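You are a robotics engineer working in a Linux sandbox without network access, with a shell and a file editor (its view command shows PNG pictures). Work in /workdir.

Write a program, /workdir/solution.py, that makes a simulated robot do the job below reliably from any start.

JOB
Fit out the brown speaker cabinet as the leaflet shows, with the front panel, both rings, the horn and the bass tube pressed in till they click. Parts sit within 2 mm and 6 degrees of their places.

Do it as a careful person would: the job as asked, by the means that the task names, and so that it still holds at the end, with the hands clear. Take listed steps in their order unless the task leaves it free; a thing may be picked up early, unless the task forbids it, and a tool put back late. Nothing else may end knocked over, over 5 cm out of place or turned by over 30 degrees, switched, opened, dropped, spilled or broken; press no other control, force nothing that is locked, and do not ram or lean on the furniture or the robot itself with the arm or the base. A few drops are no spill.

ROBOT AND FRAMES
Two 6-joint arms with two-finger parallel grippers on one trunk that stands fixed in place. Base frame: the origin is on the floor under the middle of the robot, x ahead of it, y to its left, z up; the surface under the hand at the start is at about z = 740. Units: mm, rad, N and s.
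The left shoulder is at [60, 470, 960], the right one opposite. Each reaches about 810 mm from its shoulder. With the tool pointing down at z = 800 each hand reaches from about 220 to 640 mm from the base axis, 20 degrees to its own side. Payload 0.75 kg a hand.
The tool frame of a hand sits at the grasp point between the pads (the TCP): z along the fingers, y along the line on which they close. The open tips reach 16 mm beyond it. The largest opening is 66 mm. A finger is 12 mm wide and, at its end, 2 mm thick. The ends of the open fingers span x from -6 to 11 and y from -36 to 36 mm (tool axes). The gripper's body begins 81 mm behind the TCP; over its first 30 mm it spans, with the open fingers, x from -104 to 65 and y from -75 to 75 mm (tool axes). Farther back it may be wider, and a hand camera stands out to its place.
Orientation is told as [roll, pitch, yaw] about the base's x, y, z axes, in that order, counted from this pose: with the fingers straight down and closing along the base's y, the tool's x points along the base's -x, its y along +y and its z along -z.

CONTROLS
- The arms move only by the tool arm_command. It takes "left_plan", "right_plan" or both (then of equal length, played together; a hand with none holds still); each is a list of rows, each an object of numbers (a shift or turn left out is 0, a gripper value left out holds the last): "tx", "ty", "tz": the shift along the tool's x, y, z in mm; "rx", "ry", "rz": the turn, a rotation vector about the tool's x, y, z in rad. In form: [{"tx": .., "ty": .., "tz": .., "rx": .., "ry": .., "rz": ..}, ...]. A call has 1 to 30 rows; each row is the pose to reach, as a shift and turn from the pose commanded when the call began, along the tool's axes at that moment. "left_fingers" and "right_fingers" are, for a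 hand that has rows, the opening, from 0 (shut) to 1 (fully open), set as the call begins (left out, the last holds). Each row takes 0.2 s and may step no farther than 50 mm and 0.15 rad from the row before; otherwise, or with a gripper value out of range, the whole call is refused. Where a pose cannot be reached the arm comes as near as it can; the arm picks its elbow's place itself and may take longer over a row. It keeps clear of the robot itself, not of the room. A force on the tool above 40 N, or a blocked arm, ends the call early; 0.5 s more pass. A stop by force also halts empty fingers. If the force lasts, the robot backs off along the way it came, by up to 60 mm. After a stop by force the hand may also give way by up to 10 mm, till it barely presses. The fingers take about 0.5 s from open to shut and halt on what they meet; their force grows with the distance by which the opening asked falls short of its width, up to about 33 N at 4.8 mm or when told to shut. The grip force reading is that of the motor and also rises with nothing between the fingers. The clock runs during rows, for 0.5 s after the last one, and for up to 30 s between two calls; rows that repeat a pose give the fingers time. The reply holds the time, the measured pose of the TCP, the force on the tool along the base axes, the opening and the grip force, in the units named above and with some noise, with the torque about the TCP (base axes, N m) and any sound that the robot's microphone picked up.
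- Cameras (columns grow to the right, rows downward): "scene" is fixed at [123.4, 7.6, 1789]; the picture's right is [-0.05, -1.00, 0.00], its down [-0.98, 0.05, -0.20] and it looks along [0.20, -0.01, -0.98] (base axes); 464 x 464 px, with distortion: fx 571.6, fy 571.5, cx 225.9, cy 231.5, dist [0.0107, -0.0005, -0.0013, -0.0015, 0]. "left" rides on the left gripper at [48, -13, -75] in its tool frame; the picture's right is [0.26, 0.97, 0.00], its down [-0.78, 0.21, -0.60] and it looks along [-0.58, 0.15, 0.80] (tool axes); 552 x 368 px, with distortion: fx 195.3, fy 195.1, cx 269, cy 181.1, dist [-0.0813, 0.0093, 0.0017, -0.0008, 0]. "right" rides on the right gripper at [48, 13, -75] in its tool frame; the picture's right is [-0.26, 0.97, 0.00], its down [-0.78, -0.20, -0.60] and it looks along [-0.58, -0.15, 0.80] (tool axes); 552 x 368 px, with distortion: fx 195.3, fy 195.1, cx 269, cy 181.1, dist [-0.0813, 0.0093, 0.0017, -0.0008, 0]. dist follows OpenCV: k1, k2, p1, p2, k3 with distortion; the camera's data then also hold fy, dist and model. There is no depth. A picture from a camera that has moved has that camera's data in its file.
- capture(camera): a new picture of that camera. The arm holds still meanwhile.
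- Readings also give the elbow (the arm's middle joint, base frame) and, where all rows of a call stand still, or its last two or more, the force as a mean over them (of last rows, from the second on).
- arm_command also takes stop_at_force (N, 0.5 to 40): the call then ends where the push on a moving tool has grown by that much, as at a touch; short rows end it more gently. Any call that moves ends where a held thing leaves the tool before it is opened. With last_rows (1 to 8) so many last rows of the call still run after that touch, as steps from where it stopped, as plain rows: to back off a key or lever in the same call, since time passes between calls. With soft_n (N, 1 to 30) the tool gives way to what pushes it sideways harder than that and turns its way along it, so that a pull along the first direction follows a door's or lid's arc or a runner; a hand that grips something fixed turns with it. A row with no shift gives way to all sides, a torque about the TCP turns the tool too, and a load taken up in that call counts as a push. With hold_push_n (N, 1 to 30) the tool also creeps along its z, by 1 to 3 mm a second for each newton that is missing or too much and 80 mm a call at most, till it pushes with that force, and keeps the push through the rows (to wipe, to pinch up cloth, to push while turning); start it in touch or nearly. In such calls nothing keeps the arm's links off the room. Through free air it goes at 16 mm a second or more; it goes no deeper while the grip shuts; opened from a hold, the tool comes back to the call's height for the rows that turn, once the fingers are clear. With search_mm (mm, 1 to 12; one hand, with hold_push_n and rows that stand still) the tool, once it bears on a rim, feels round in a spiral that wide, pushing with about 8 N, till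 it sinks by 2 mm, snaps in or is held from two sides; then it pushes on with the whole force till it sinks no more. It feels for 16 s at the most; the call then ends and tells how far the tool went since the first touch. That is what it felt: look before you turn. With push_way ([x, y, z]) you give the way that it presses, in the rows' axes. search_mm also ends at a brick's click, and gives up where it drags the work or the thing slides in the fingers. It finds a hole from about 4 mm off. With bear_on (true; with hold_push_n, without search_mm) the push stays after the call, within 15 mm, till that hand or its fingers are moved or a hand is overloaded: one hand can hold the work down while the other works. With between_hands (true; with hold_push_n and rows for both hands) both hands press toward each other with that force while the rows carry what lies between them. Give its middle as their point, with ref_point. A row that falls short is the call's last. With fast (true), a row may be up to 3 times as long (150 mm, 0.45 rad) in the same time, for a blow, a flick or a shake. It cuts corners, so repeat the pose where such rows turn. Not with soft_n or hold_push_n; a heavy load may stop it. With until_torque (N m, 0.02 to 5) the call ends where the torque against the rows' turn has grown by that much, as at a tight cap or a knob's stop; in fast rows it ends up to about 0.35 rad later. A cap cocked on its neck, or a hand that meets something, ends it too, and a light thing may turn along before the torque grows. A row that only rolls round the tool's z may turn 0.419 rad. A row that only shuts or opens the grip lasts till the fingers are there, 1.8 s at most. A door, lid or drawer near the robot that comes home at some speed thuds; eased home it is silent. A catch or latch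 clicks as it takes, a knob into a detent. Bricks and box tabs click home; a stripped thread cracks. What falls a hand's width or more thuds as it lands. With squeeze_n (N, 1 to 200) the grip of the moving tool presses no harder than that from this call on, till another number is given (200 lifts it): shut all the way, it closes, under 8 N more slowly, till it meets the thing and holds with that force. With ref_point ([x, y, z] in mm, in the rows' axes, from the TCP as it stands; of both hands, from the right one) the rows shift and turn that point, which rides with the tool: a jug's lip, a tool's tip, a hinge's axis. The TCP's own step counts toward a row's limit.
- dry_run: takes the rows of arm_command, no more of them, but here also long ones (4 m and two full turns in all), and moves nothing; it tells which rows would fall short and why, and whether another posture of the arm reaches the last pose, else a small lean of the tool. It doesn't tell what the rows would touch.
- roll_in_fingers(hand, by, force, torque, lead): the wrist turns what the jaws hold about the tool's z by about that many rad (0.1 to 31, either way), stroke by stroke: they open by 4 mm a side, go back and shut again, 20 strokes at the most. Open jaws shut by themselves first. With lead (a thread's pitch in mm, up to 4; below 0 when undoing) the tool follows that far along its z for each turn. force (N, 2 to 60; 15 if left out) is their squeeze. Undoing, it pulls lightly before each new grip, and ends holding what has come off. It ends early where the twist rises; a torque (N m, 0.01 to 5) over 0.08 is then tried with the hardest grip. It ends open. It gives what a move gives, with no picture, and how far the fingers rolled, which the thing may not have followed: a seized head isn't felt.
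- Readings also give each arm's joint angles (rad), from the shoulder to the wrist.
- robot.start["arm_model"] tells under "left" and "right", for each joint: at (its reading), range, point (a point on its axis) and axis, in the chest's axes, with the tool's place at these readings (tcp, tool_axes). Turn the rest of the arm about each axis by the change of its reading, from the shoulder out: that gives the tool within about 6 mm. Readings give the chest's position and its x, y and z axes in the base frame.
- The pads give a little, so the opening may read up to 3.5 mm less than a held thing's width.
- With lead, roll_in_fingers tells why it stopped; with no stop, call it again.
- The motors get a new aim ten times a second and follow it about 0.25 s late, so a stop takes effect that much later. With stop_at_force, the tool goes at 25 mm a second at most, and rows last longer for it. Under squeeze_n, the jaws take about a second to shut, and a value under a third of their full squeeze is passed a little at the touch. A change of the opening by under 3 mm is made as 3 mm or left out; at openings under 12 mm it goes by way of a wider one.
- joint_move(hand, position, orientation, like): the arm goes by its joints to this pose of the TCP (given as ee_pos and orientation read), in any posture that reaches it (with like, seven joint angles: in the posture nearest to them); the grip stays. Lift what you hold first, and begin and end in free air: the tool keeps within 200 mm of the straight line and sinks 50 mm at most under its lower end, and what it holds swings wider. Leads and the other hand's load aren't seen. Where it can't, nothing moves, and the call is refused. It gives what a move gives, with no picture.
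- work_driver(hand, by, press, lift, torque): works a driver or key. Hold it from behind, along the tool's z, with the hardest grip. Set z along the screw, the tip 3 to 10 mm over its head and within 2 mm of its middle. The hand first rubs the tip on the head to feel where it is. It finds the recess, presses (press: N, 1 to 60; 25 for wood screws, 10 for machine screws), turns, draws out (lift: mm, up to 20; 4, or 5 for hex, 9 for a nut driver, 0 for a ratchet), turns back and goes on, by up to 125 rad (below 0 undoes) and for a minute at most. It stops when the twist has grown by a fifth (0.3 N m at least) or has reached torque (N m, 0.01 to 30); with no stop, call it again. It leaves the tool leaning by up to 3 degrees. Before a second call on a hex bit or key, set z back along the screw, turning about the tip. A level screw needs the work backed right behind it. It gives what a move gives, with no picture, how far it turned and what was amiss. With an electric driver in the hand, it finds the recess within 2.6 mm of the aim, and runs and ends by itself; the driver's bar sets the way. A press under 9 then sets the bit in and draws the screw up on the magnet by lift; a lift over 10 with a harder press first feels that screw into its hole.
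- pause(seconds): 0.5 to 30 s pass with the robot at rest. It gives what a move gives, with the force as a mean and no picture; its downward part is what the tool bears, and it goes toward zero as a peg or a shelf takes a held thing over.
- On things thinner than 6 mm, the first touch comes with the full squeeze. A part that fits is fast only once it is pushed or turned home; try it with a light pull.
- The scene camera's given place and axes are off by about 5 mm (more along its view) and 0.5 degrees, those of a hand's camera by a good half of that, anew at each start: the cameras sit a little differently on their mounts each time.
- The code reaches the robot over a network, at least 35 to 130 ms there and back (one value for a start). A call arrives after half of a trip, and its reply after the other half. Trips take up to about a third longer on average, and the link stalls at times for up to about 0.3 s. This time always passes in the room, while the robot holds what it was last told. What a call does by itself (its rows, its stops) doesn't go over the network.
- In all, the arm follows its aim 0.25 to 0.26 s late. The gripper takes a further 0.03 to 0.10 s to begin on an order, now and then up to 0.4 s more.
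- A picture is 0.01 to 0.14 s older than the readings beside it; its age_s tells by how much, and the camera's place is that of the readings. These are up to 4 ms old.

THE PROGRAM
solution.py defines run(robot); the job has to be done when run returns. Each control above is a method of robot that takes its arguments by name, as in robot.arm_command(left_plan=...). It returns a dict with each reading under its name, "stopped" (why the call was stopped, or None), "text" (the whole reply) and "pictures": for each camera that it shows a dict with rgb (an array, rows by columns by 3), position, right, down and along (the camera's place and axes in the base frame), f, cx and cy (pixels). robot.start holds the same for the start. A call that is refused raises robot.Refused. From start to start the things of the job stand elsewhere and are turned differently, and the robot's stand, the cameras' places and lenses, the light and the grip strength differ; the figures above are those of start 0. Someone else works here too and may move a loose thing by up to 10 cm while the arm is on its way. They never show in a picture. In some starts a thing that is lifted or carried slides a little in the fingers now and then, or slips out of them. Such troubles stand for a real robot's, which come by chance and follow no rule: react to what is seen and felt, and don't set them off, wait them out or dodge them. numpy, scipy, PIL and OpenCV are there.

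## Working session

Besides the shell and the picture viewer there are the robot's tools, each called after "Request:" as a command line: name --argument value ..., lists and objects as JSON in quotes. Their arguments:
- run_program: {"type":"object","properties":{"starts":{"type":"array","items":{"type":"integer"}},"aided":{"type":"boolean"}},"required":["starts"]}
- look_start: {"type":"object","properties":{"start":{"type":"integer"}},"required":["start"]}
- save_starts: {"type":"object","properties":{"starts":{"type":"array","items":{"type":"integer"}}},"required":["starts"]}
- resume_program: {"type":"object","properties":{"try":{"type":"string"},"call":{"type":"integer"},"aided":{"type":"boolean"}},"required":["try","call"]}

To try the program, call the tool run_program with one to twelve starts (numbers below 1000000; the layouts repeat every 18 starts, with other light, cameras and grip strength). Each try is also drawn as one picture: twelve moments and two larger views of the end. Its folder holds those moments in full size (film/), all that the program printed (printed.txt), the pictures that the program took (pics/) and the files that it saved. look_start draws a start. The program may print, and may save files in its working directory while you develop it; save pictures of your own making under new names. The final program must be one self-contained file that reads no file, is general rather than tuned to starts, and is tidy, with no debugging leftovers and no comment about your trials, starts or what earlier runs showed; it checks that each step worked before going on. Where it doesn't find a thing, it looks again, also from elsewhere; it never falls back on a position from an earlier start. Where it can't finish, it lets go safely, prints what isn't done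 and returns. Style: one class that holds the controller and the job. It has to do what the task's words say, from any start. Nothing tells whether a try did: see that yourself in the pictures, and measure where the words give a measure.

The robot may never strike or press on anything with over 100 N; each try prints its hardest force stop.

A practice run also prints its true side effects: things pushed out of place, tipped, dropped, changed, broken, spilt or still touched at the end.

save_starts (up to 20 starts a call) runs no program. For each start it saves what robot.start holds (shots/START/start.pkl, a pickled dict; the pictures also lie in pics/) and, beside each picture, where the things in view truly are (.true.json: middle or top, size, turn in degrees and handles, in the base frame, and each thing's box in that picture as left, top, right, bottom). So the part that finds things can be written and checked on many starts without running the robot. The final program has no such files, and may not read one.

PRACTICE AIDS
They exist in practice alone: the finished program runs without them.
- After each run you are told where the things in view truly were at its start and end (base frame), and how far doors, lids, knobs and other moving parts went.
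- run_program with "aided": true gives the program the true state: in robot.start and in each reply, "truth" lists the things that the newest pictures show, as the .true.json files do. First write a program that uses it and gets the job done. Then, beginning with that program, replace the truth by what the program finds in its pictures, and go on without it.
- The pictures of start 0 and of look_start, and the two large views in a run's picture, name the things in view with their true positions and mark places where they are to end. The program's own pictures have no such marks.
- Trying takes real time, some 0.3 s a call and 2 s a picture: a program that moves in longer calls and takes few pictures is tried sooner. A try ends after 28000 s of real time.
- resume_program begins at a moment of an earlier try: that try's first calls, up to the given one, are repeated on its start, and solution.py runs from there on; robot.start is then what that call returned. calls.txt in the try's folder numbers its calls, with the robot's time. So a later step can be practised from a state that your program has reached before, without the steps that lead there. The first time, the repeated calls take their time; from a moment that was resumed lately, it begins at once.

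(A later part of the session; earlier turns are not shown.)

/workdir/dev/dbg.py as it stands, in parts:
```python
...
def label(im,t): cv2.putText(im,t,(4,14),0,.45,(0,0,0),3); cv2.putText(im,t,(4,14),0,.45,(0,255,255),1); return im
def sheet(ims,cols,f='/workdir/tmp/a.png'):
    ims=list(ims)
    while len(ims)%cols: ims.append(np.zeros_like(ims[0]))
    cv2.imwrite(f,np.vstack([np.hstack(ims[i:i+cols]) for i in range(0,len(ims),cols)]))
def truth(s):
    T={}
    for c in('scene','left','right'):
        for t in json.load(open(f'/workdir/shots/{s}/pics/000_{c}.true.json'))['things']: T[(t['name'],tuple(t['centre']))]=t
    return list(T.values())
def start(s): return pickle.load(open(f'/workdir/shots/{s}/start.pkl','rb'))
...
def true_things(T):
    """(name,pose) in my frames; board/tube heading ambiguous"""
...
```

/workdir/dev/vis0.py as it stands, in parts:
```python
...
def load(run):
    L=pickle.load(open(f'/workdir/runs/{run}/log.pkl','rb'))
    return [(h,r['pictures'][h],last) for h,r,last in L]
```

Request:
run_program --starts '[22,23,24,25,26,27]'

```text
start 22: the program ran to its end; ended at 130 s after 45 calls; force stops 0; side effects: none; picture: runs/017_start22/film.png
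truly, at the start (base frame, mm): brown speaker cabinet middle [408.0, -143.0, 771.0], turned -93.0 degrees; green crossover board middle [298.0, 31.0, 751.0], turned -49.0 degrees; foam block middle [535.0, 155.0, 758.0], turned -144.0 degrees; cabinet brace middle [477.0, 61.0, 768.0], turned -99.0 degrees; cabinet brace middle [524.0, 53.0, 768.0], turned -99.0 degrees; woofer middle [293.0, -350.0, 756.0], turned 70.0 degrees; woofer middle [519.0, -353.0, 756.0], turned -142.0 degrees; tweeter middle [326.0, -419.0, 752.0], turned 106.0 degrees; grey front panel middle [429.0, -266.0, 748.0], turned -88.0 degrees; silver trim ring middle [322.0, -45.0, 745.0], turned -94.0 degrees; silver trim ring middle [421.0, -33.0, 745.0], turned 65.0 degrees; red tweeter horn middle [518.0, -40.0, 747.0], turned 96.0 degrees; black bass tube middle [395.0, 80.0, 754.0], turned -109.0 degrees; brace stand middle [500.0, 57.0, 748.0], turned -99.0 degrees; black heat sink middle [375.0, 245.0, 758.0], turned -82.0 degrees; red fuse middle [310.0, 295.0, 756.0], turned -90.0 degrees
truly, at the end (base frame, mm): brown speaker cabinet middle [408.0, -143.0, 771.0], turned -93.0 degrees; green crossover board middle [298.0, 31.0, 751.0], turned -49.0 degrees; foam block middle [535.0, 155.0, 758.0], turned -144.0 degrees; cabinet brace middle [477.0, 61.0, 768.0], turned -99.0 degrees; cabinet brace middle [524.0, 53.0, 768.0], turned -99.0 degrees; woofer middle [293.0, -350.0, 756.0], turned 70.0 degrees; woofer middle [519.0, -353.0, 756.0], turned -142.0 degrees; tweeter middle [326.0, -419.0, 752.0], turned 106.0 degrees; grey front panel middle [429.0, -266.0, 748.0], turned -88.0 degrees; silver trim ring middle [322.0, -45.0, 745.0], turned -94.0 degrees; silver trim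 ring middle [421.0, -33.0, 745.0], turned 65.0 degrees; red tweeter horn middle [518.0, -40.0, 747.0], turned 96.0 degrees; black bass tube middle [395.0, 80.0, 754.0], turned -109.0 degrees; black keypad middle [418.0, -695.0, 783.0], turned -90.0 degrees; red front cover middle [445.0, -695.0, 780.0], turned -90.0 degrees; corroded phone board middle [456.0, -590.0, 755.0], turned -90.0 degrees
[-6.48 -1.74  4.69] 0.8390448919363211
right ok 60.8
left ok 114.8

start 23: the program ran to its end; ended at 128 s after 45 calls; force stops 0; side effects: none; picture: runs/017_start23/film.png
truly, at the start (base frame, mm): brown speaker cabinet middle [520.0, -61.0, 771.0], turned -95.0 degrees; green crossover board middle [431.0, 137.0, 751.0], turned -65.0 degrees; foam block middle [496.0, 159.0, 758.0], turned 84.0 degrees; cabinet brace middle [559.0, 180.0, 768.0], turned -84.0 degrees; cabinet brace middle [607.0, 185.0, 768.0], turned -84.0 degrees; woofer middle [482.0, -297.0, 756.0], turned 69.0 degrees; woofer middle [583.0, -282.0, 756.0], turned 60.0 degrees; tweeter middle [403.0, -277.0, 752.0], turned 99.0 degrees; grey front panel middle [535.0, -192.0, 748.0], turned -92.0 degrees; silver trim ring middle [402.0, 49.0, 745.0], turned -15.0 degrees; silver trim ring middle [487.0, 63.0, 745.0], turned -91.0 degrees; red tweeter horn middle [572.0, 45.0, 747.0], turned 48.0 degrees; black bass tube middle [395.0, 274.0, 754.0], turned -135.0 degrees; black heat sink middle [475.0, 345.0, 758.0], turned -82.0 degrees; brace stand middle [583.0, 182.0, 748.0], turned -84.0 degrees; red fuse middle [410.0, 395.0, 756.0], turned -90.0 degrees
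truly, at the end (base frame, mm): brown speaker cabinet middle [520.0, -61.0, 771.0], turned -95.0 degrees; green crossover board middle [431.0, 137.0, 751.0], turned -65.0 degrees; foam block middle [496.0, 159.0, 758.0], turned 84.0 degrees; cabinet brace middle [559.0, 180.0, 768.0], turned -84.0 degrees; cabinet brace middle [607.0, 185.0, 768.0], turned -84.0 degrees; woofer middle [482.0, -297.0, 756.0], turned 69.0 degrees; woofer middle [583.0, -282.0, 756.0], turned 60.0 degrees; tweeter middle [403.0, -277.0, 752.0], turned 99.0 degrees; grey front panel middle [535.0, -192.0, 748.0], turned -92.0 degrees; silver trim ring middle [402.0, 49.0, 745.0], turned -15.0 degrees; silver trim ring middle [487.0, 63.0, 745.0], turned -91.0 degrees; red tweeter horn middle [572.0, 45.0, 747.0], turned 48.0 degrees; black bass tube middle [395.0, 274.0, 754.0], turned -135.0 degrees; black keypad middle [518.0, -595.0, 783.0], turned -90.0 degrees; radio module middle [475.0, 490.0, 748.0], turned -96.0 degrees; red fuse middle [410.0, 395.0, 756.0], turned -90.0 degrees
[  3.1  -12.8   -0.72] 0.8805547914675661
right ok 59.2
left ok 115.1

start 24: the program ran to its end; ended at 129 s after 45 calls; force stops 0; side effects: none; picture: runs/017_start24/film.png
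truly, at the start (base frame, mm): brown speaker cabinet middle [495.0, -159.0, 771.0], turned -92.0 degrees; green crossover board middle [448.0, 48.0, 751.0], turned 62.0 degrees; foam block middle [392.0, 144.0, 758.0], turned 161.0 degrees; cabinet brace middle [524.0, 91.0, 768.0], turned -108.0 degrees; cabinet brace middle [570.0, 76.0, 768.0], turned -108.0 degrees; woofer middle [579.0, -351.0, 756.0], turned -48.0 degrees; woofer middle [415.0, -367.0, 756.0], turned -173.0 degrees; tweeter middle [494.0, -346.0, 752.0], turned 90.0 degrees; grey front panel middle [523.0, -252.0, 748.0], turned -91.0 degrees; silver trim ring middle [394.0, -51.0, 745.0], turned -83.0 degrees; silver trim ring middle [520.0, -36.0, 745.0], turned 178.0 degrees; red tweeter horn middle [606.0, -17.0, 747.0], turned -92.0 degrees; black bass tube middle [562.0, 184.0, 754.0], turned 0.0 degrees; brace stand middle [547.0, 83.0, 748.0], turned -108.0 degrees; black heat sink middle [475.0, 245.0, 758.0], turned -82.0 degrees; red fuse middle [410.0, 295.0, 756.0], turned -90.0 degrees
truly, at the end (base frame, mm): brown speaker cabinet middle [495.0, -159.0, 771.0], turned -92.0 degrees; green crossover board middle [448.0, 48.0, 751.0], turned 62.0 degrees; foam block middle [392.0, 144.0, 758.0], turned 161.0 degrees; cabinet brace middle [524.0, 91.0, 768.0], turned -108.0 degrees; cabinet brace middle [570.0, 76.0, 768.0], turned -108.0 degrees; woofer middle [579.0, -351.0, 756.0], turned -48.0 degrees; woofer middle [415.0, -367.0, 756.0], turned -173.0 degrees; tweeter middle [494.0, -346.0, 752.0], turned 90.0 degrees; grey front panel middle [523.0, -252.0, 748.0], turned -91.0 degrees; silver trim ring middle [394.0, -51.0, 745.0], turned -83.0 degrees; silver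 trim ring middle [520.0, -36.0, 745.0], turned 178.0 degrees; red tweeter horn middle [606.0, -17.0, 747.0], turned -92.0 degrees; black bass tube middle [562.0, 184.0, 754.0], turned 0.0 degrees; blue capacitor middle [405.0, 415.0, 756.0], turned -55.0 degrees; black keypad middle [518.0, -695.0, 783.0], turned -90.0 degrees; blue capacitor middle [405.0, 360.0, 756.0], turned -140.0 degrees
[-4.53  5.61 -3.1 ] 0.9072682660074489
right ok 62.1
left ok 113.6

start 25: the program ran to its end; ended at 132 s after 46 calls; force stops 0; side effects: none; picture: runs/017_start25/film.png
truly, at the start (base frame, mm): brown speaker cabinet middle [457.0, -40.0, 771.0], turned -86.0 degrees; green crossover board middle [378.0, 126.0, 751.0], turned -79.0 degrees; foam block middle [546.0, 219.0, 758.0], turned 128.0 degrees; cabinet brace middle [523.0, 137.0, 768.0], turned -90.0 degrees; cabinet brace middle [571.0, 137.0, 768.0], turned -90.0 degrees; woofer middle [323.0, -230.0, 756.0], turned -3.0 degrees; woofer middle [485.0, -303.0, 756.0], turned -57.0 degrees; tweeter middle [652.0, -247.0, 752.0], turned -9.0 degrees; grey front panel middle [425.0, -142.0, 748.0], turned -95.0 degrees; silver trim ring middle [365.0, 55.0, 745.0], turned -90.0 degrees; silver trim ring middle [456.0, 74.0, 745.0], turned -77.0 degrees; red tweeter horn middle [555.0, 63.0, 747.0], turned -62.0 degrees; black bass tube middle [444.0, 189.0, 754.0], turned -171.0 degrees; black heat sink middle [425.0, 345.0, 758.0], turned -82.0 degrees; brace stand middle [547.0, 137.0, 748.0], turned -90.0 degrees; speaker leaflet middle [673.0, 33.0, 887.0], turned -87.0 degrees
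truly, at the end (base frame, mm): brown speaker cabinet middle [457.0, -40.0, 771.0], turned -86.0 degrees; green crossover board middle [378.0, 126.0, 751.0], turned -79.0 degrees; foam block middle [546.0, 219.0, 758.0], turned 128.0 degrees; cabinet brace middle [523.0, 137.0, 768.0], turned -90.0 degrees; cabinet brace middle [571.0, 137.0, 768.0], turned -90.0 degrees; woofer middle [323.0, -230.0, 756.0], turned -3.0 degrees; woofer middle [485.0, -303.0, 756.0], turned -57.0 degrees; tweeter middle [652.0, -247.0, 752.0], turned -9.0 degrees; grey front panel middle [425.0, -142.0, 748.0], turned -95.0 degrees; silver trim ring middle [365.0, 55.0, 745.0], turned -90.0 degrees; silver trim ring middle [456.0, 74.0, 745.0], turned -77.0 degrees; red tweeter horn middle [555.0, 63.0, 747.0], turned -62.0 degrees; black bass tube middle [444.0, 189.0, 754.0], turned -171.0 degrees; black keypad middle [468.0, -595.0, 783.0], turned -90.0 degrees; red front cover middle [495.0, -595.0, 780.0], turned -90.0 degrees; small phone screen middle [517.0, -595.0, 782.0], turned -90.0 degrees
[ -4.62 -13.82  -1.13] 0.9248376979549255
right ok 60.4
left ok 119.6

start 26: the program ran to its end; ended at 129 s after 45 calls; force stops 0; side effects: none; picture: runs/017_start26/film.png
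truly, at the start (base frame, mm): brown speaker cabinet middle [438.0, -157.0, 771.0], turned -88.0 degrees; green crossover board middle [378.0, 59.0, 751.0], turned 134.0 degrees; foam block middle [356.0, 225.0, 758.0], turned -150.0 degrees; cabinet brace middle [517.0, 56.0, 768.0], turned -85.0 degrees; cabinet brace middle [565.0, 60.0, 768.0], turned -85.0 degrees; woofer middle [360.0, -433.0, 756.0], turned -17.0 degrees; woofer middle [619.0, -388.0, 756.0], turned -176.0 degrees; tweeter middle [533.0, -328.0, 752.0], turned -20.0 degrees; grey front panel middle [441.0, -249.0, 748.0], turned -89.0 degrees; silver trim ring middle [355.0, -23.0, 745.0], turned -22.0 degrees; silver trim ring middle [454.0, -42.0, 745.0], turned -76.0 degrees; red tweeter horn middle [545.0, -74.0, 747.0], turned -107.0 degrees; black bass tube middle [450.0, 98.0, 754.0], turned -137.0 degrees; black heat sink middle [425.0, 245.0, 758.0], turned -82.0 degrees; brace stand middle [541.0, 58.0, 748.0], turned -85.0 degrees; red fuse middle [360.0, 295.0, 756.0], turned -90.0 degrees
truly, at the end (base frame, mm): brown speaker cabinet middle [438.0, -157.0, 771.0], turned -88.0 degrees; green crossover board middle [378.0, 59.0, 751.0], turned 134.0 degrees; foam block middle [356.0, 225.0, 758.0], turned -150.0 degrees; cabinet brace middle [517.0, 56.0, 768.0], turned -85.0 degrees; cabinet brace middle [565.0, 60.0, 768.0], turned -85.0 degrees; woofer middle [360.0, -433.0, 756.0], turned -17.0 degrees; woofer middle [619.0, -388.0, 756.0], turned -176.0 degrees; tweeter middle [533.0, -328.0, 752.0], turned -20.0 degrees; grey front panel middle [441.0, -249.0, 748.0], turned -89.0 degrees; silver trim ring middle [355.0, -23.0, 745.0], turned -22.0 degrees; silver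 trim ring middle [454.0, -42.0, 745.0], turned -76.0 degrees; red tweeter horn middle [545.0, -74.0, 747.0], turned -107.0 degrees; black bass tube middle [450.0, 98.0, 754.0], turned -137.0 degrees; mixer chassis middle [425.0, 580.0, 764.0], turned -90.0 degrees; black keypad middle [468.0, -695.0, 783.0], turned -90.0 degrees; blue capacitor middle [355.0, 415.0, 756.0], turned -55.0 degrees
[-0.42  3.19  1.31] 0.8678400577670058
right ok 62.1
left ok 113.8

start 27: the program ran to its end; ended at 122 s after 44 calls; force stops 0; side effects: none; picture: runs/017_start27/film.png
truly, at the start (base frame, mm): brown speaker cabinet middle [471.0, -146.0, 771.0], turned -93.0 degrees; green crossover board middle [375.0, 32.0, 751.0], turned 144.0 degrees; foam block middle [423.0, 181.0, 758.0], turned -137.0 degrees; cabinet brace middle [522.0, 56.0, 768.0], turned -101.0 degrees; cabinet brace middle [569.0, 47.0, 768.0], turned -101.0 degrees; woofer middle [354.0, -347.0, 756.0], turned 136.0 degrees; woofer middle [496.0, -401.0, 756.0], turned 12.0 degrees; tweeter middle [450.0, -321.0, 752.0], turned -94.0 degrees; grey front panel middle [470.0, -257.0, 748.0], turned -90.0 degrees; silver trim ring middle [370.0, -46.0, 745.0], turned -87.0 degrees; silver trim ring middle [467.0, -32.0, 745.0], turned -87.0 degrees; red tweeter horn middle [539.0, -32.0, 747.0], turned -70.0 degrees; black bass tube middle [448.0, 57.0, 754.0], turned 123.0 degrees; black heat sink middle [425.0, 245.0, 758.0], turned -82.0 degrees; brace stand middle [545.0, 52.0, 748.0], turned -101.0 degrees; red fuse middle [360.0, 295.0, 756.0], turned -90.0 degrees
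truly, at the end (base frame, mm): brown speaker cabinet middle [471.0, -146.0, 771.0], turned -93.0 degrees; green crossover board middle [375.0, 32.0, 751.0], turned 144.0 degrees; foam block middle [423.0, 181.0, 758.0], turned -137.0 degrees; cabinet brace middle [522.0, 56.0, 768.0], turned -101.0 degrees; cabinet brace middle [569.0, 47.0, 768.0], turned -101.0 degrees; woofer middle [354.0, -347.0, 756.0], turned 136.0 degrees; woofer middle [496.0, -401.0, 756.0], turned 12.0 degrees; tweeter middle [450.0, -321.0, 752.0], turned -94.0 degrees; grey front panel middle [470.0, -257.0, 748.0], turned -90.0 degrees; silver trim ring middle [370.0, -46.0, 745.0], turned -87.0 degrees; silver trim ring middle [467.0, -32.0, 745.0], turned -87.0 degrees; red tweeter horn middle [539.0, -32.0, 747.0], turned -70.0 degrees; black bass tube middle [448.0, 57.0, 754.0], turned 123.0 degrees; mixer chassis middle [425.0, 580.0, 764.0], turned -90.0 degrees; black keypad middle [468.0, -695.0, 783.0], turned -90.0 degrees; red front cover middle [495.0, -695.0, 780.0], turned -90.0 degrees
[ 85.53 -15.7   -0.15] 0.16949207218967638
right ok 61.8
left ok 107.1
```

```bash
cd /workdir/dev; cat > t_show.py <<'E'
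from dbg import *
ims=[]
for s in range(22,28):
    L=pickle.load(open(f'/workdir/runs/017_start{s}/log.pkl','rb')); p=[x for x in L['shots'] if x['hand']=='scene'][0]['pic']
    ims.append(label(np.ascontiguousarray(p['rgb'][:330,:,::-1]),str(s)))
sheet(ims,3)
E
python t_show.py && echo ok
```

```text
ok
```

View /workdir/tmp/a.png

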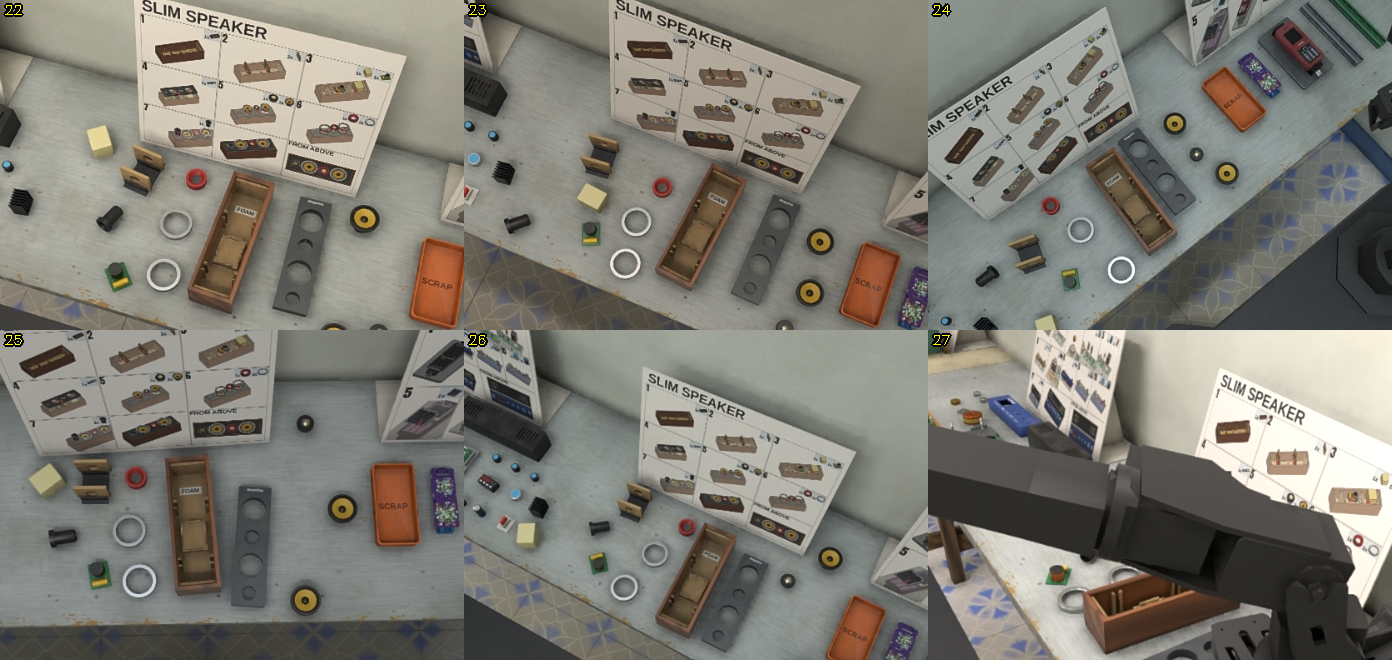

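```bash
cd /workdir/dev; cat > t_show.py <<'E'
from dbg import *
ims=[]
for s in range(18):
    p=start(s)['pictures']['scene']; print(s,np.array(p['position']),np.array(p['along']),round(p['f']),p['rgb'].shape)
    ims.append(label(cv2.resize(np.ascontiguousarray(p['rgb'][:,:,::-1]),(280,280),interpolation=cv2.INTER_AREA),str(s)))
for s in range(22,28):
    L=pickle.load(open(f'/workdir/runs/017_start{s}/log.pkl','rb')); p=[x for x in L['shots'] if x['hand']=='scene'][0]['pic']; print(s,s%18,np.array(p['position']),np.array(p['along']),round(p['f']))
sheet(ims,6)
E
python t_show.py && echo ok
```

```text
0 [ 123.4    7.6 1789. ] [ 0.2  -0.01 -0.98] 572 (464, 464, 3)
1 [  75.3 -177.5 1692.8] [ 0.31  0.03 -0.95] 604 (464, 464, 3)
2 [  99.2 -200.6 1742.8] [ 0.29  0.17 -0.94] 479 (464, 464, 3)
3 [  -0.8 -312.2 2041.6] [ 0.31  0.25 -0.92] 632 (464, 464, 3)
4 [  83.  -316.3 1713.3] [ 0.31  0.24 -0.92] 603 (464, 464, 3)
5 [ 235.1 -191.5 1739.9] [ 0.29  0.18 -0.94] 527 (464, 464, 3)
6 [ 239.7 -153.1 1754.1] [ 0.19  0.03 -0.98] 538 (464, 464, 3)
7 [ 195.2 -263.7 1713.8] [ 0.25  0.28 -0.93] 516 (464, 464, 3)
8 [ -27.7 -286.9 2084.9] [ 0.35  0.13 -0.93] 632 (464, 464, 3)
9 [ 173.5 -100.6 1745.4] [ 0.22 -0.07 -0.97] 535 (464, 464, 3)
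10 [   1.3  -89.1 1791.4] [ 0.34  0.04 -0.94] 565 (464, 464, 3)
11 [ 166.7   74.5 1758.9] [ 0.3  -0.22 -0.93] 561 (464, 464, 3)
12 [  26.9 -121.2 2095.9] [ 0.32  0.03 -0.95] 632 (464, 464, 3)
13 [  61.3 -267.5 2043.2] [ 0.28  0.18 -0.94] 632 (464, 464, 3)
14 [  17.  -342.2 2066.1] [ 0.26  0.21 -0.94] 632 (464, 464, 3)
15 [ 171.4 -300.4 1764.2] [ 0.18  0.19 -0.97] 514 (464, 464, 3)
16 [ 208.9 -154.1 1788.4] [ 0.24  0.09 -0.97] 514 (464, 464, 3)
17 [ 108.  -100.8 1755.8] [ 0.24  0.01 -0.97] 574 (464, 464, 3)
22 4 [  27.7 -248.4 1708.2] [ 0.39  0.12 -0.91] 594
23 5 [ 274.6 -126.7 1758.8] [ 0.22  0.09 -0.97] 529
24 6 [ 255.2  -33.4 1757. ] [ 0.16 -0.13 -0.98] 465
25 7 [ 185.8  -79.7 1740.8] [ 0.21 -0.   -0.98] 577
26 8 [ 133.4 -310.3 1758.1] [ 0.32  0.17 -0.93] 492
27 9 [  70.6 -771.  1352.3] [ 0.43  0.71 -0.56] 627
ok
```

View /workdir/tmp/a.png

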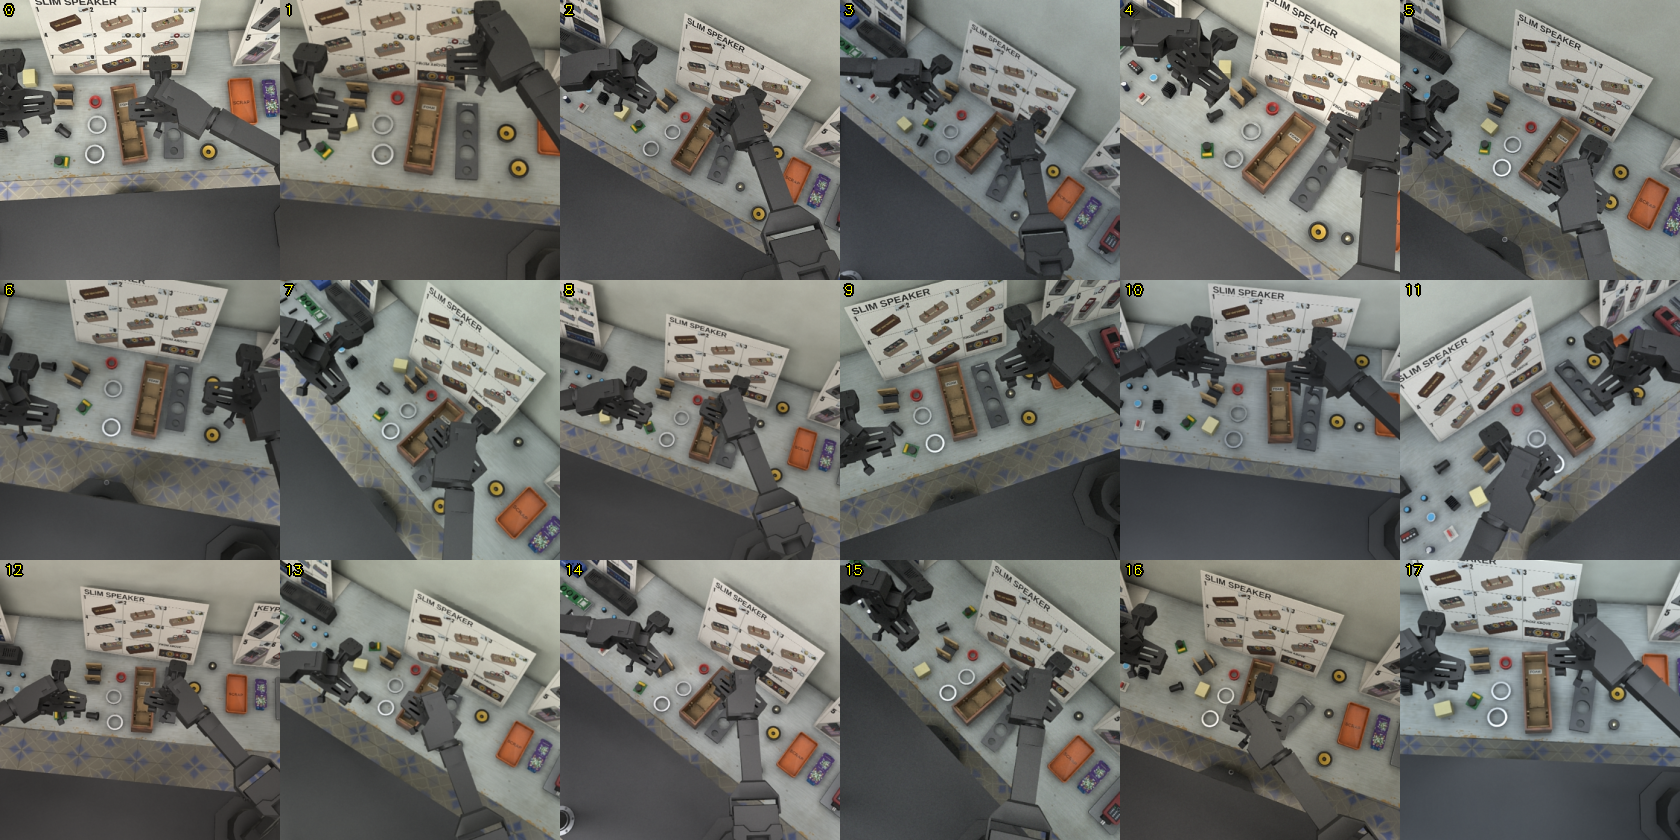

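Request:
save_starts --starts '[27,100,101,102,103,104,105,106,107,108,109,110,111,112,113,114,115,116,117,118]'

```text
shots/27: start.pkl, pics/000_scene.true.json, pics/000_right.true.json, pics/000_left.true.json
shots/100: start.pkl, pics/000_scene.true.json, pics/000_right.true.json, pics/000_left.true.json
shots/101: start.pkl, pics/000_scene.true.json, pics/000_right.true.json, pics/000_left.true.json
shots/102: start.pkl, pics/000_scene.true.json, pics/000_right.true.json, pics/000_left.true.json
shots/103: start.pkl, pics/000_scene.true.json, pics/000_right.true.json, pics/000_left.true.json
shots/104: start.pkl, pics/000_scene.true.json, pics/000_right.true.json, pics/000_left.true.json
shots/105: start.pkl, pics/000_scene.true.json, pics/000_right.true.json, pics/000_left.true.json
shots/106: start.pkl, pics/000_scene.true.json, pics/000_right.true.json, pics/000_left.true.json
shots/107: start.pkl, pics/000_scene.true.json, pics/000_right.true.json, pics/000_left.true.json
shots/108: start.pkl, pics/000_scene.true.json, pics/000_right.true.json, pics/000_left.true.json
shots/109: start.pkl, pics/000_scene.true.json, pics/000_right.true.json, pics/000_left.true.json
shots/110: start.pkl, pics/000_scene.true.json, pics/000_right.true.json, pics/000_left.true.json
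shots/111: start.pkl, pics/000_scene.true.json, pics/000_right.true.json, pics/000_left.true.json
shots/112: start.pkl, pics/000_scene.true.json, pics/000_right.true.json, pics/000_left.true.json
shots/113: start.pkl, pics/000_scene.true.json, pics/000_right.true.json, pics/000_left.true.json
shots/114: start.pkl, pics/000_scene.true.json, pics/000_right.true.json, pics/000_left.true.json
shots/115: start.pkl, pics/000_scene.true.json, pics/000_right.true.json, pics/000_left.true.json
shots/116: start.pkl, pics/000_scene.true.json, pics/000_right.true.json, pics/000_left.true.json
shots/117: start.pkl, pics/000_scene.true.json, pics/000_right.true.json, pics/000_left.true.json
shots/118: start.pkl, pics/000_scene.true.json, pics/000_right.true.json, pics/000_left.true.json
```

Request:
save_starts --starts '[119,120,121,122,123,124,125,126,127,128,129,130,131,132,133,134,135,136,137,138]'

```text
shots/119: start.pkl, pics/000_scene.true.json, pics/000_right.true.json, pics/000_left.true.json
shots/120: start.pkl, pics/000_scene.true.json, pics/000_right.true.json, pics/000_left.true.json
shots/121: start.pkl, pics/000_scene.true.json, pics/000_right.true.json, pics/000_left.true.json
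shots/122: start.pkl, pics/000_scene.true.json, pics/000_right.true.json, pics/000_left.true.json
shots/123: start.pkl, pics/000_scene.true.json, pics/000_right.true.json, pics/000_left.true.json
shots/124: start.pkl, pics/000_scene.true.json, pics/000_right.true.json, pics/000_left.true.json
shots/125: start.pkl, pics/000_scene.true.json, pics/000_right.true.json, pics/000_left.true.json
shots/126: start.pkl, pics/000_scene.true.json, pics/000_right.true.json, pics/000_left.true.json
shots/127: start.pkl, pics/000_scene.true.json, pics/000_right.true.json, pics/000_left.true.json
shots/128: start.pkl, pics/000_scene.true.json, pics/000_right.true.json, pics/000_left.true.json
shots/129: start.pkl, pics/000_scene.true.json, pics/000_right.true.json, pics/000_left.true.json
shots/130: start.pkl, pics/000_scene.true.json, pics/000_right.true.json, pics/000_left.true.json
shots/131: start.pkl, pics/000_scene.true.json, pics/000_right.true.json, pics/000_left.true.json
shots/132: start.pkl, pics/000_scene.true.json, pics/000_right.true.json, pics/000_left.true.json
shots/133: start.pkl, pics/000_scene.true.json, pics/000_right.true.json, pics/000_left.true.json
shots/134: start.pkl, pics/000_scene.true.json, pics/000_right.true.json, pics/000_left.true.json
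shots/135: start.pkl, pics/000_scene.true.json, pics/000_right.true.json, pics/000_left.true.json
shots/136: start.pkl, pics/000_scene.true.json, pics/000_right.true.json, pics/000_left.true.json
shots/137: start.pkl, pics/000_scene.true.json, pics/000_right.true.json, pics/000_left.true.json
shots/138: start.pkl, pics/000_scene.true.json, pics/000_right.true.json, pics/000_left.true.json
```

```bash
cd /workdir/dev; cat > t_show.py <<'E'
from dbg import *
ims=[]
for s in [27]+list(range(100,139)):
    S=start(s); p=S['pictures']['scene']
    if p['along'][2]>-.88:
        print(s,s%18,np.array(p['position']),np.array(p['along']),round(p['f']),p['rgb'].shape,S['left_ee_pos'],S['right_ee_pos'])
        ims.append(label(cv2.resize(np.ascontiguousarray(p['rgb'][:,:,::-1]),(380,380),interpolation=cv2.INTER_AREA),str(s)))
sheet(ims,4)
A=np.array([start(s)[h+'_ee_pos'] for s in list(range(18))+list(range(100,139)) for h in('left','right')]).reshape(-1,6); print(A.min(0),A.max(0))
for s in range(100,118):
    a=dict(true_things(truth(s))); b=dict(true_things(truth(s%18))); print(s,(a['cabinet']-b['cabinet'])[:2,3],end='; ')
E
python t_show.py && echo ok
```

```text
27 9 [  70.6 -771.  1352.3] [ 0.43  0.71 -0.56] 627 (464, 464, 3) [348.9, 48.4, 964.1] [326.4, -262.1, 1076.3]
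103 13 [ 184.9  601.1 1419.6] [ 0.29 -0.71 -0.64] 599 (464, 464, 3) [324.2, 141.5, 1002.3] [364.6, -203.2, 1040.5]
105 15 [ 201.5 -808.9 1427.1] [ 0.2   0.73 -0.65] 563 (464, 464, 3) [332.8, 119.4, 999.4] [311.2, -167.8, 1053.5]
109 1 [ 224.2  630.6 1121.1] [ 0.15 -0.93 -0.34] 481 (464, 464, 3) [350.1, 36.8, 963.9] [354.1, -221.2, 1011.6]
116 8 [  94.7 -936.2 1067.3] [ 0.43  0.88 -0.23] 520 (464, 464, 3) [278.3, 79.9, 1063.4] [437.6, -246.1, 988.7]
119 11 [ -68.4  414.8 1930.1] [ 0.38 -0.42 -0.82] 632 (464, 464, 3) [287.6, 29.7, 1057.5] [420.5, -307.5, 1060.7]
128 2 [ 122.9  680.  1355.3] [ 0.33 -0.74 -0.59] 632 (464, 464, 3) [317.9, 155.9, 1059.1] [338.9, -97.3, 1012.9]
134 8 [ 109.2 -757.3 1469.7] [ 0.39  0.62 -0.68] 555 (464, 464, 3) [285.4, 47.0, 1057.5] [295.8, -193.8, 1092.8]
135 9 [ 207.   687.5 1133.1] [ 0.19 -0.93 -0.31] 558 (464, 464, 3) [286.9, 32.7, 1049.6] [438.9, -388.2, 1054.7]
137 11 [  -8.1  514.  1893.2] [ 0.33 -0.5  -0.8 ] 632 (464, 464, 3) [351.6, 23.8, 994.1] [392.8, -370.9, 1013.5]
[ 263.7   23.8  963.9  260.2 -388.2  964.7] [ 398.8  277.  1094.3  438.9  -71.1 1096.9]
100 [0. 0.]; 101 [0. 0.]; 102 [0. 0.]; 103 [0. 0.]; 104 [0. 0.]; 105 [0. 0.]; 106 [0. 0.]; 107 [0. 0.]; 108 [ 0. -1.]; 109 [0. 0.]; 110 [0. 0.]; 111 [0. 0.]; 112 [0. 0.]; 113 [0. 0.]; 114 [0. 0.]; 115 [0. 0.]; 116 [0. 0.]; 117 [0. 0.]; ok
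```

View /workdir/tmp/a.png

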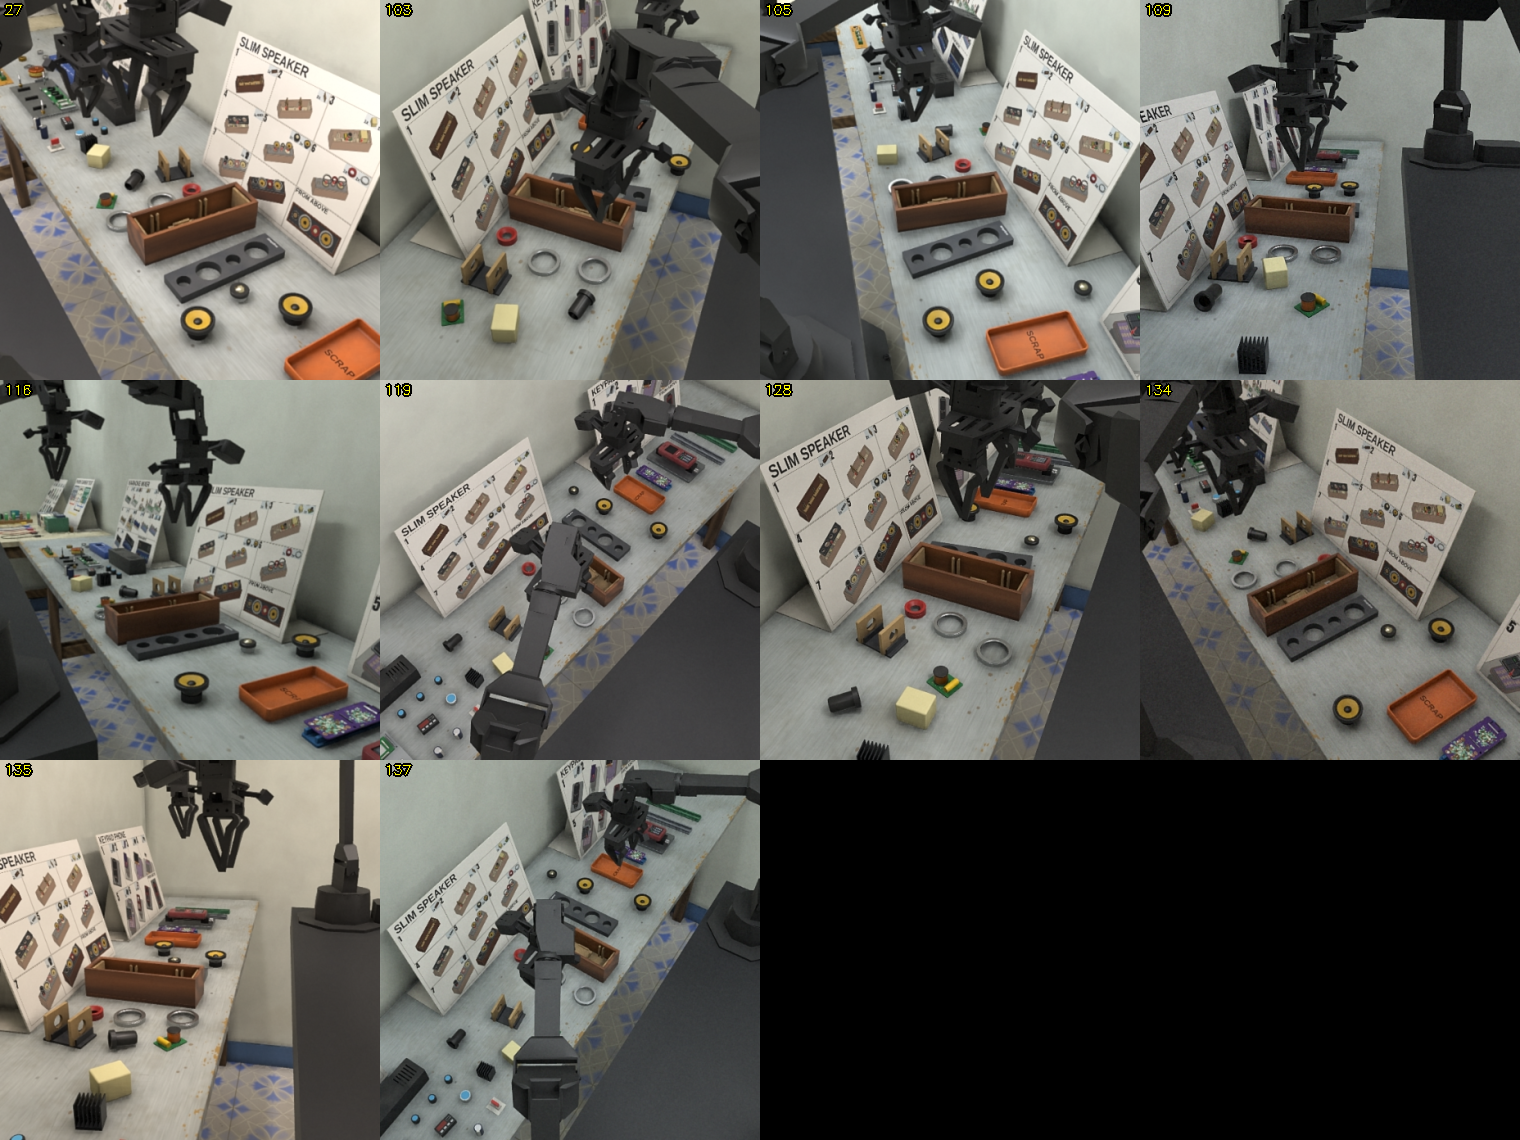

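```bash
cd /workdir/dev; cat > t_show.py <<'E'
from dbg import *
ims=[]
for s in (0,5,8,109,116,135):
    S=start(s)
    for h in('left','right'):
        ims.append(label(np.ascontiguousarray(S['pictures'][h]['rgb'][:,:,::-1]),f"{s} {h} {np.round(S[h+'_ee_pos'])}"))
sheet(ims[:9],3)
E
python t_show.py && echo ok
```

```text
ok
```

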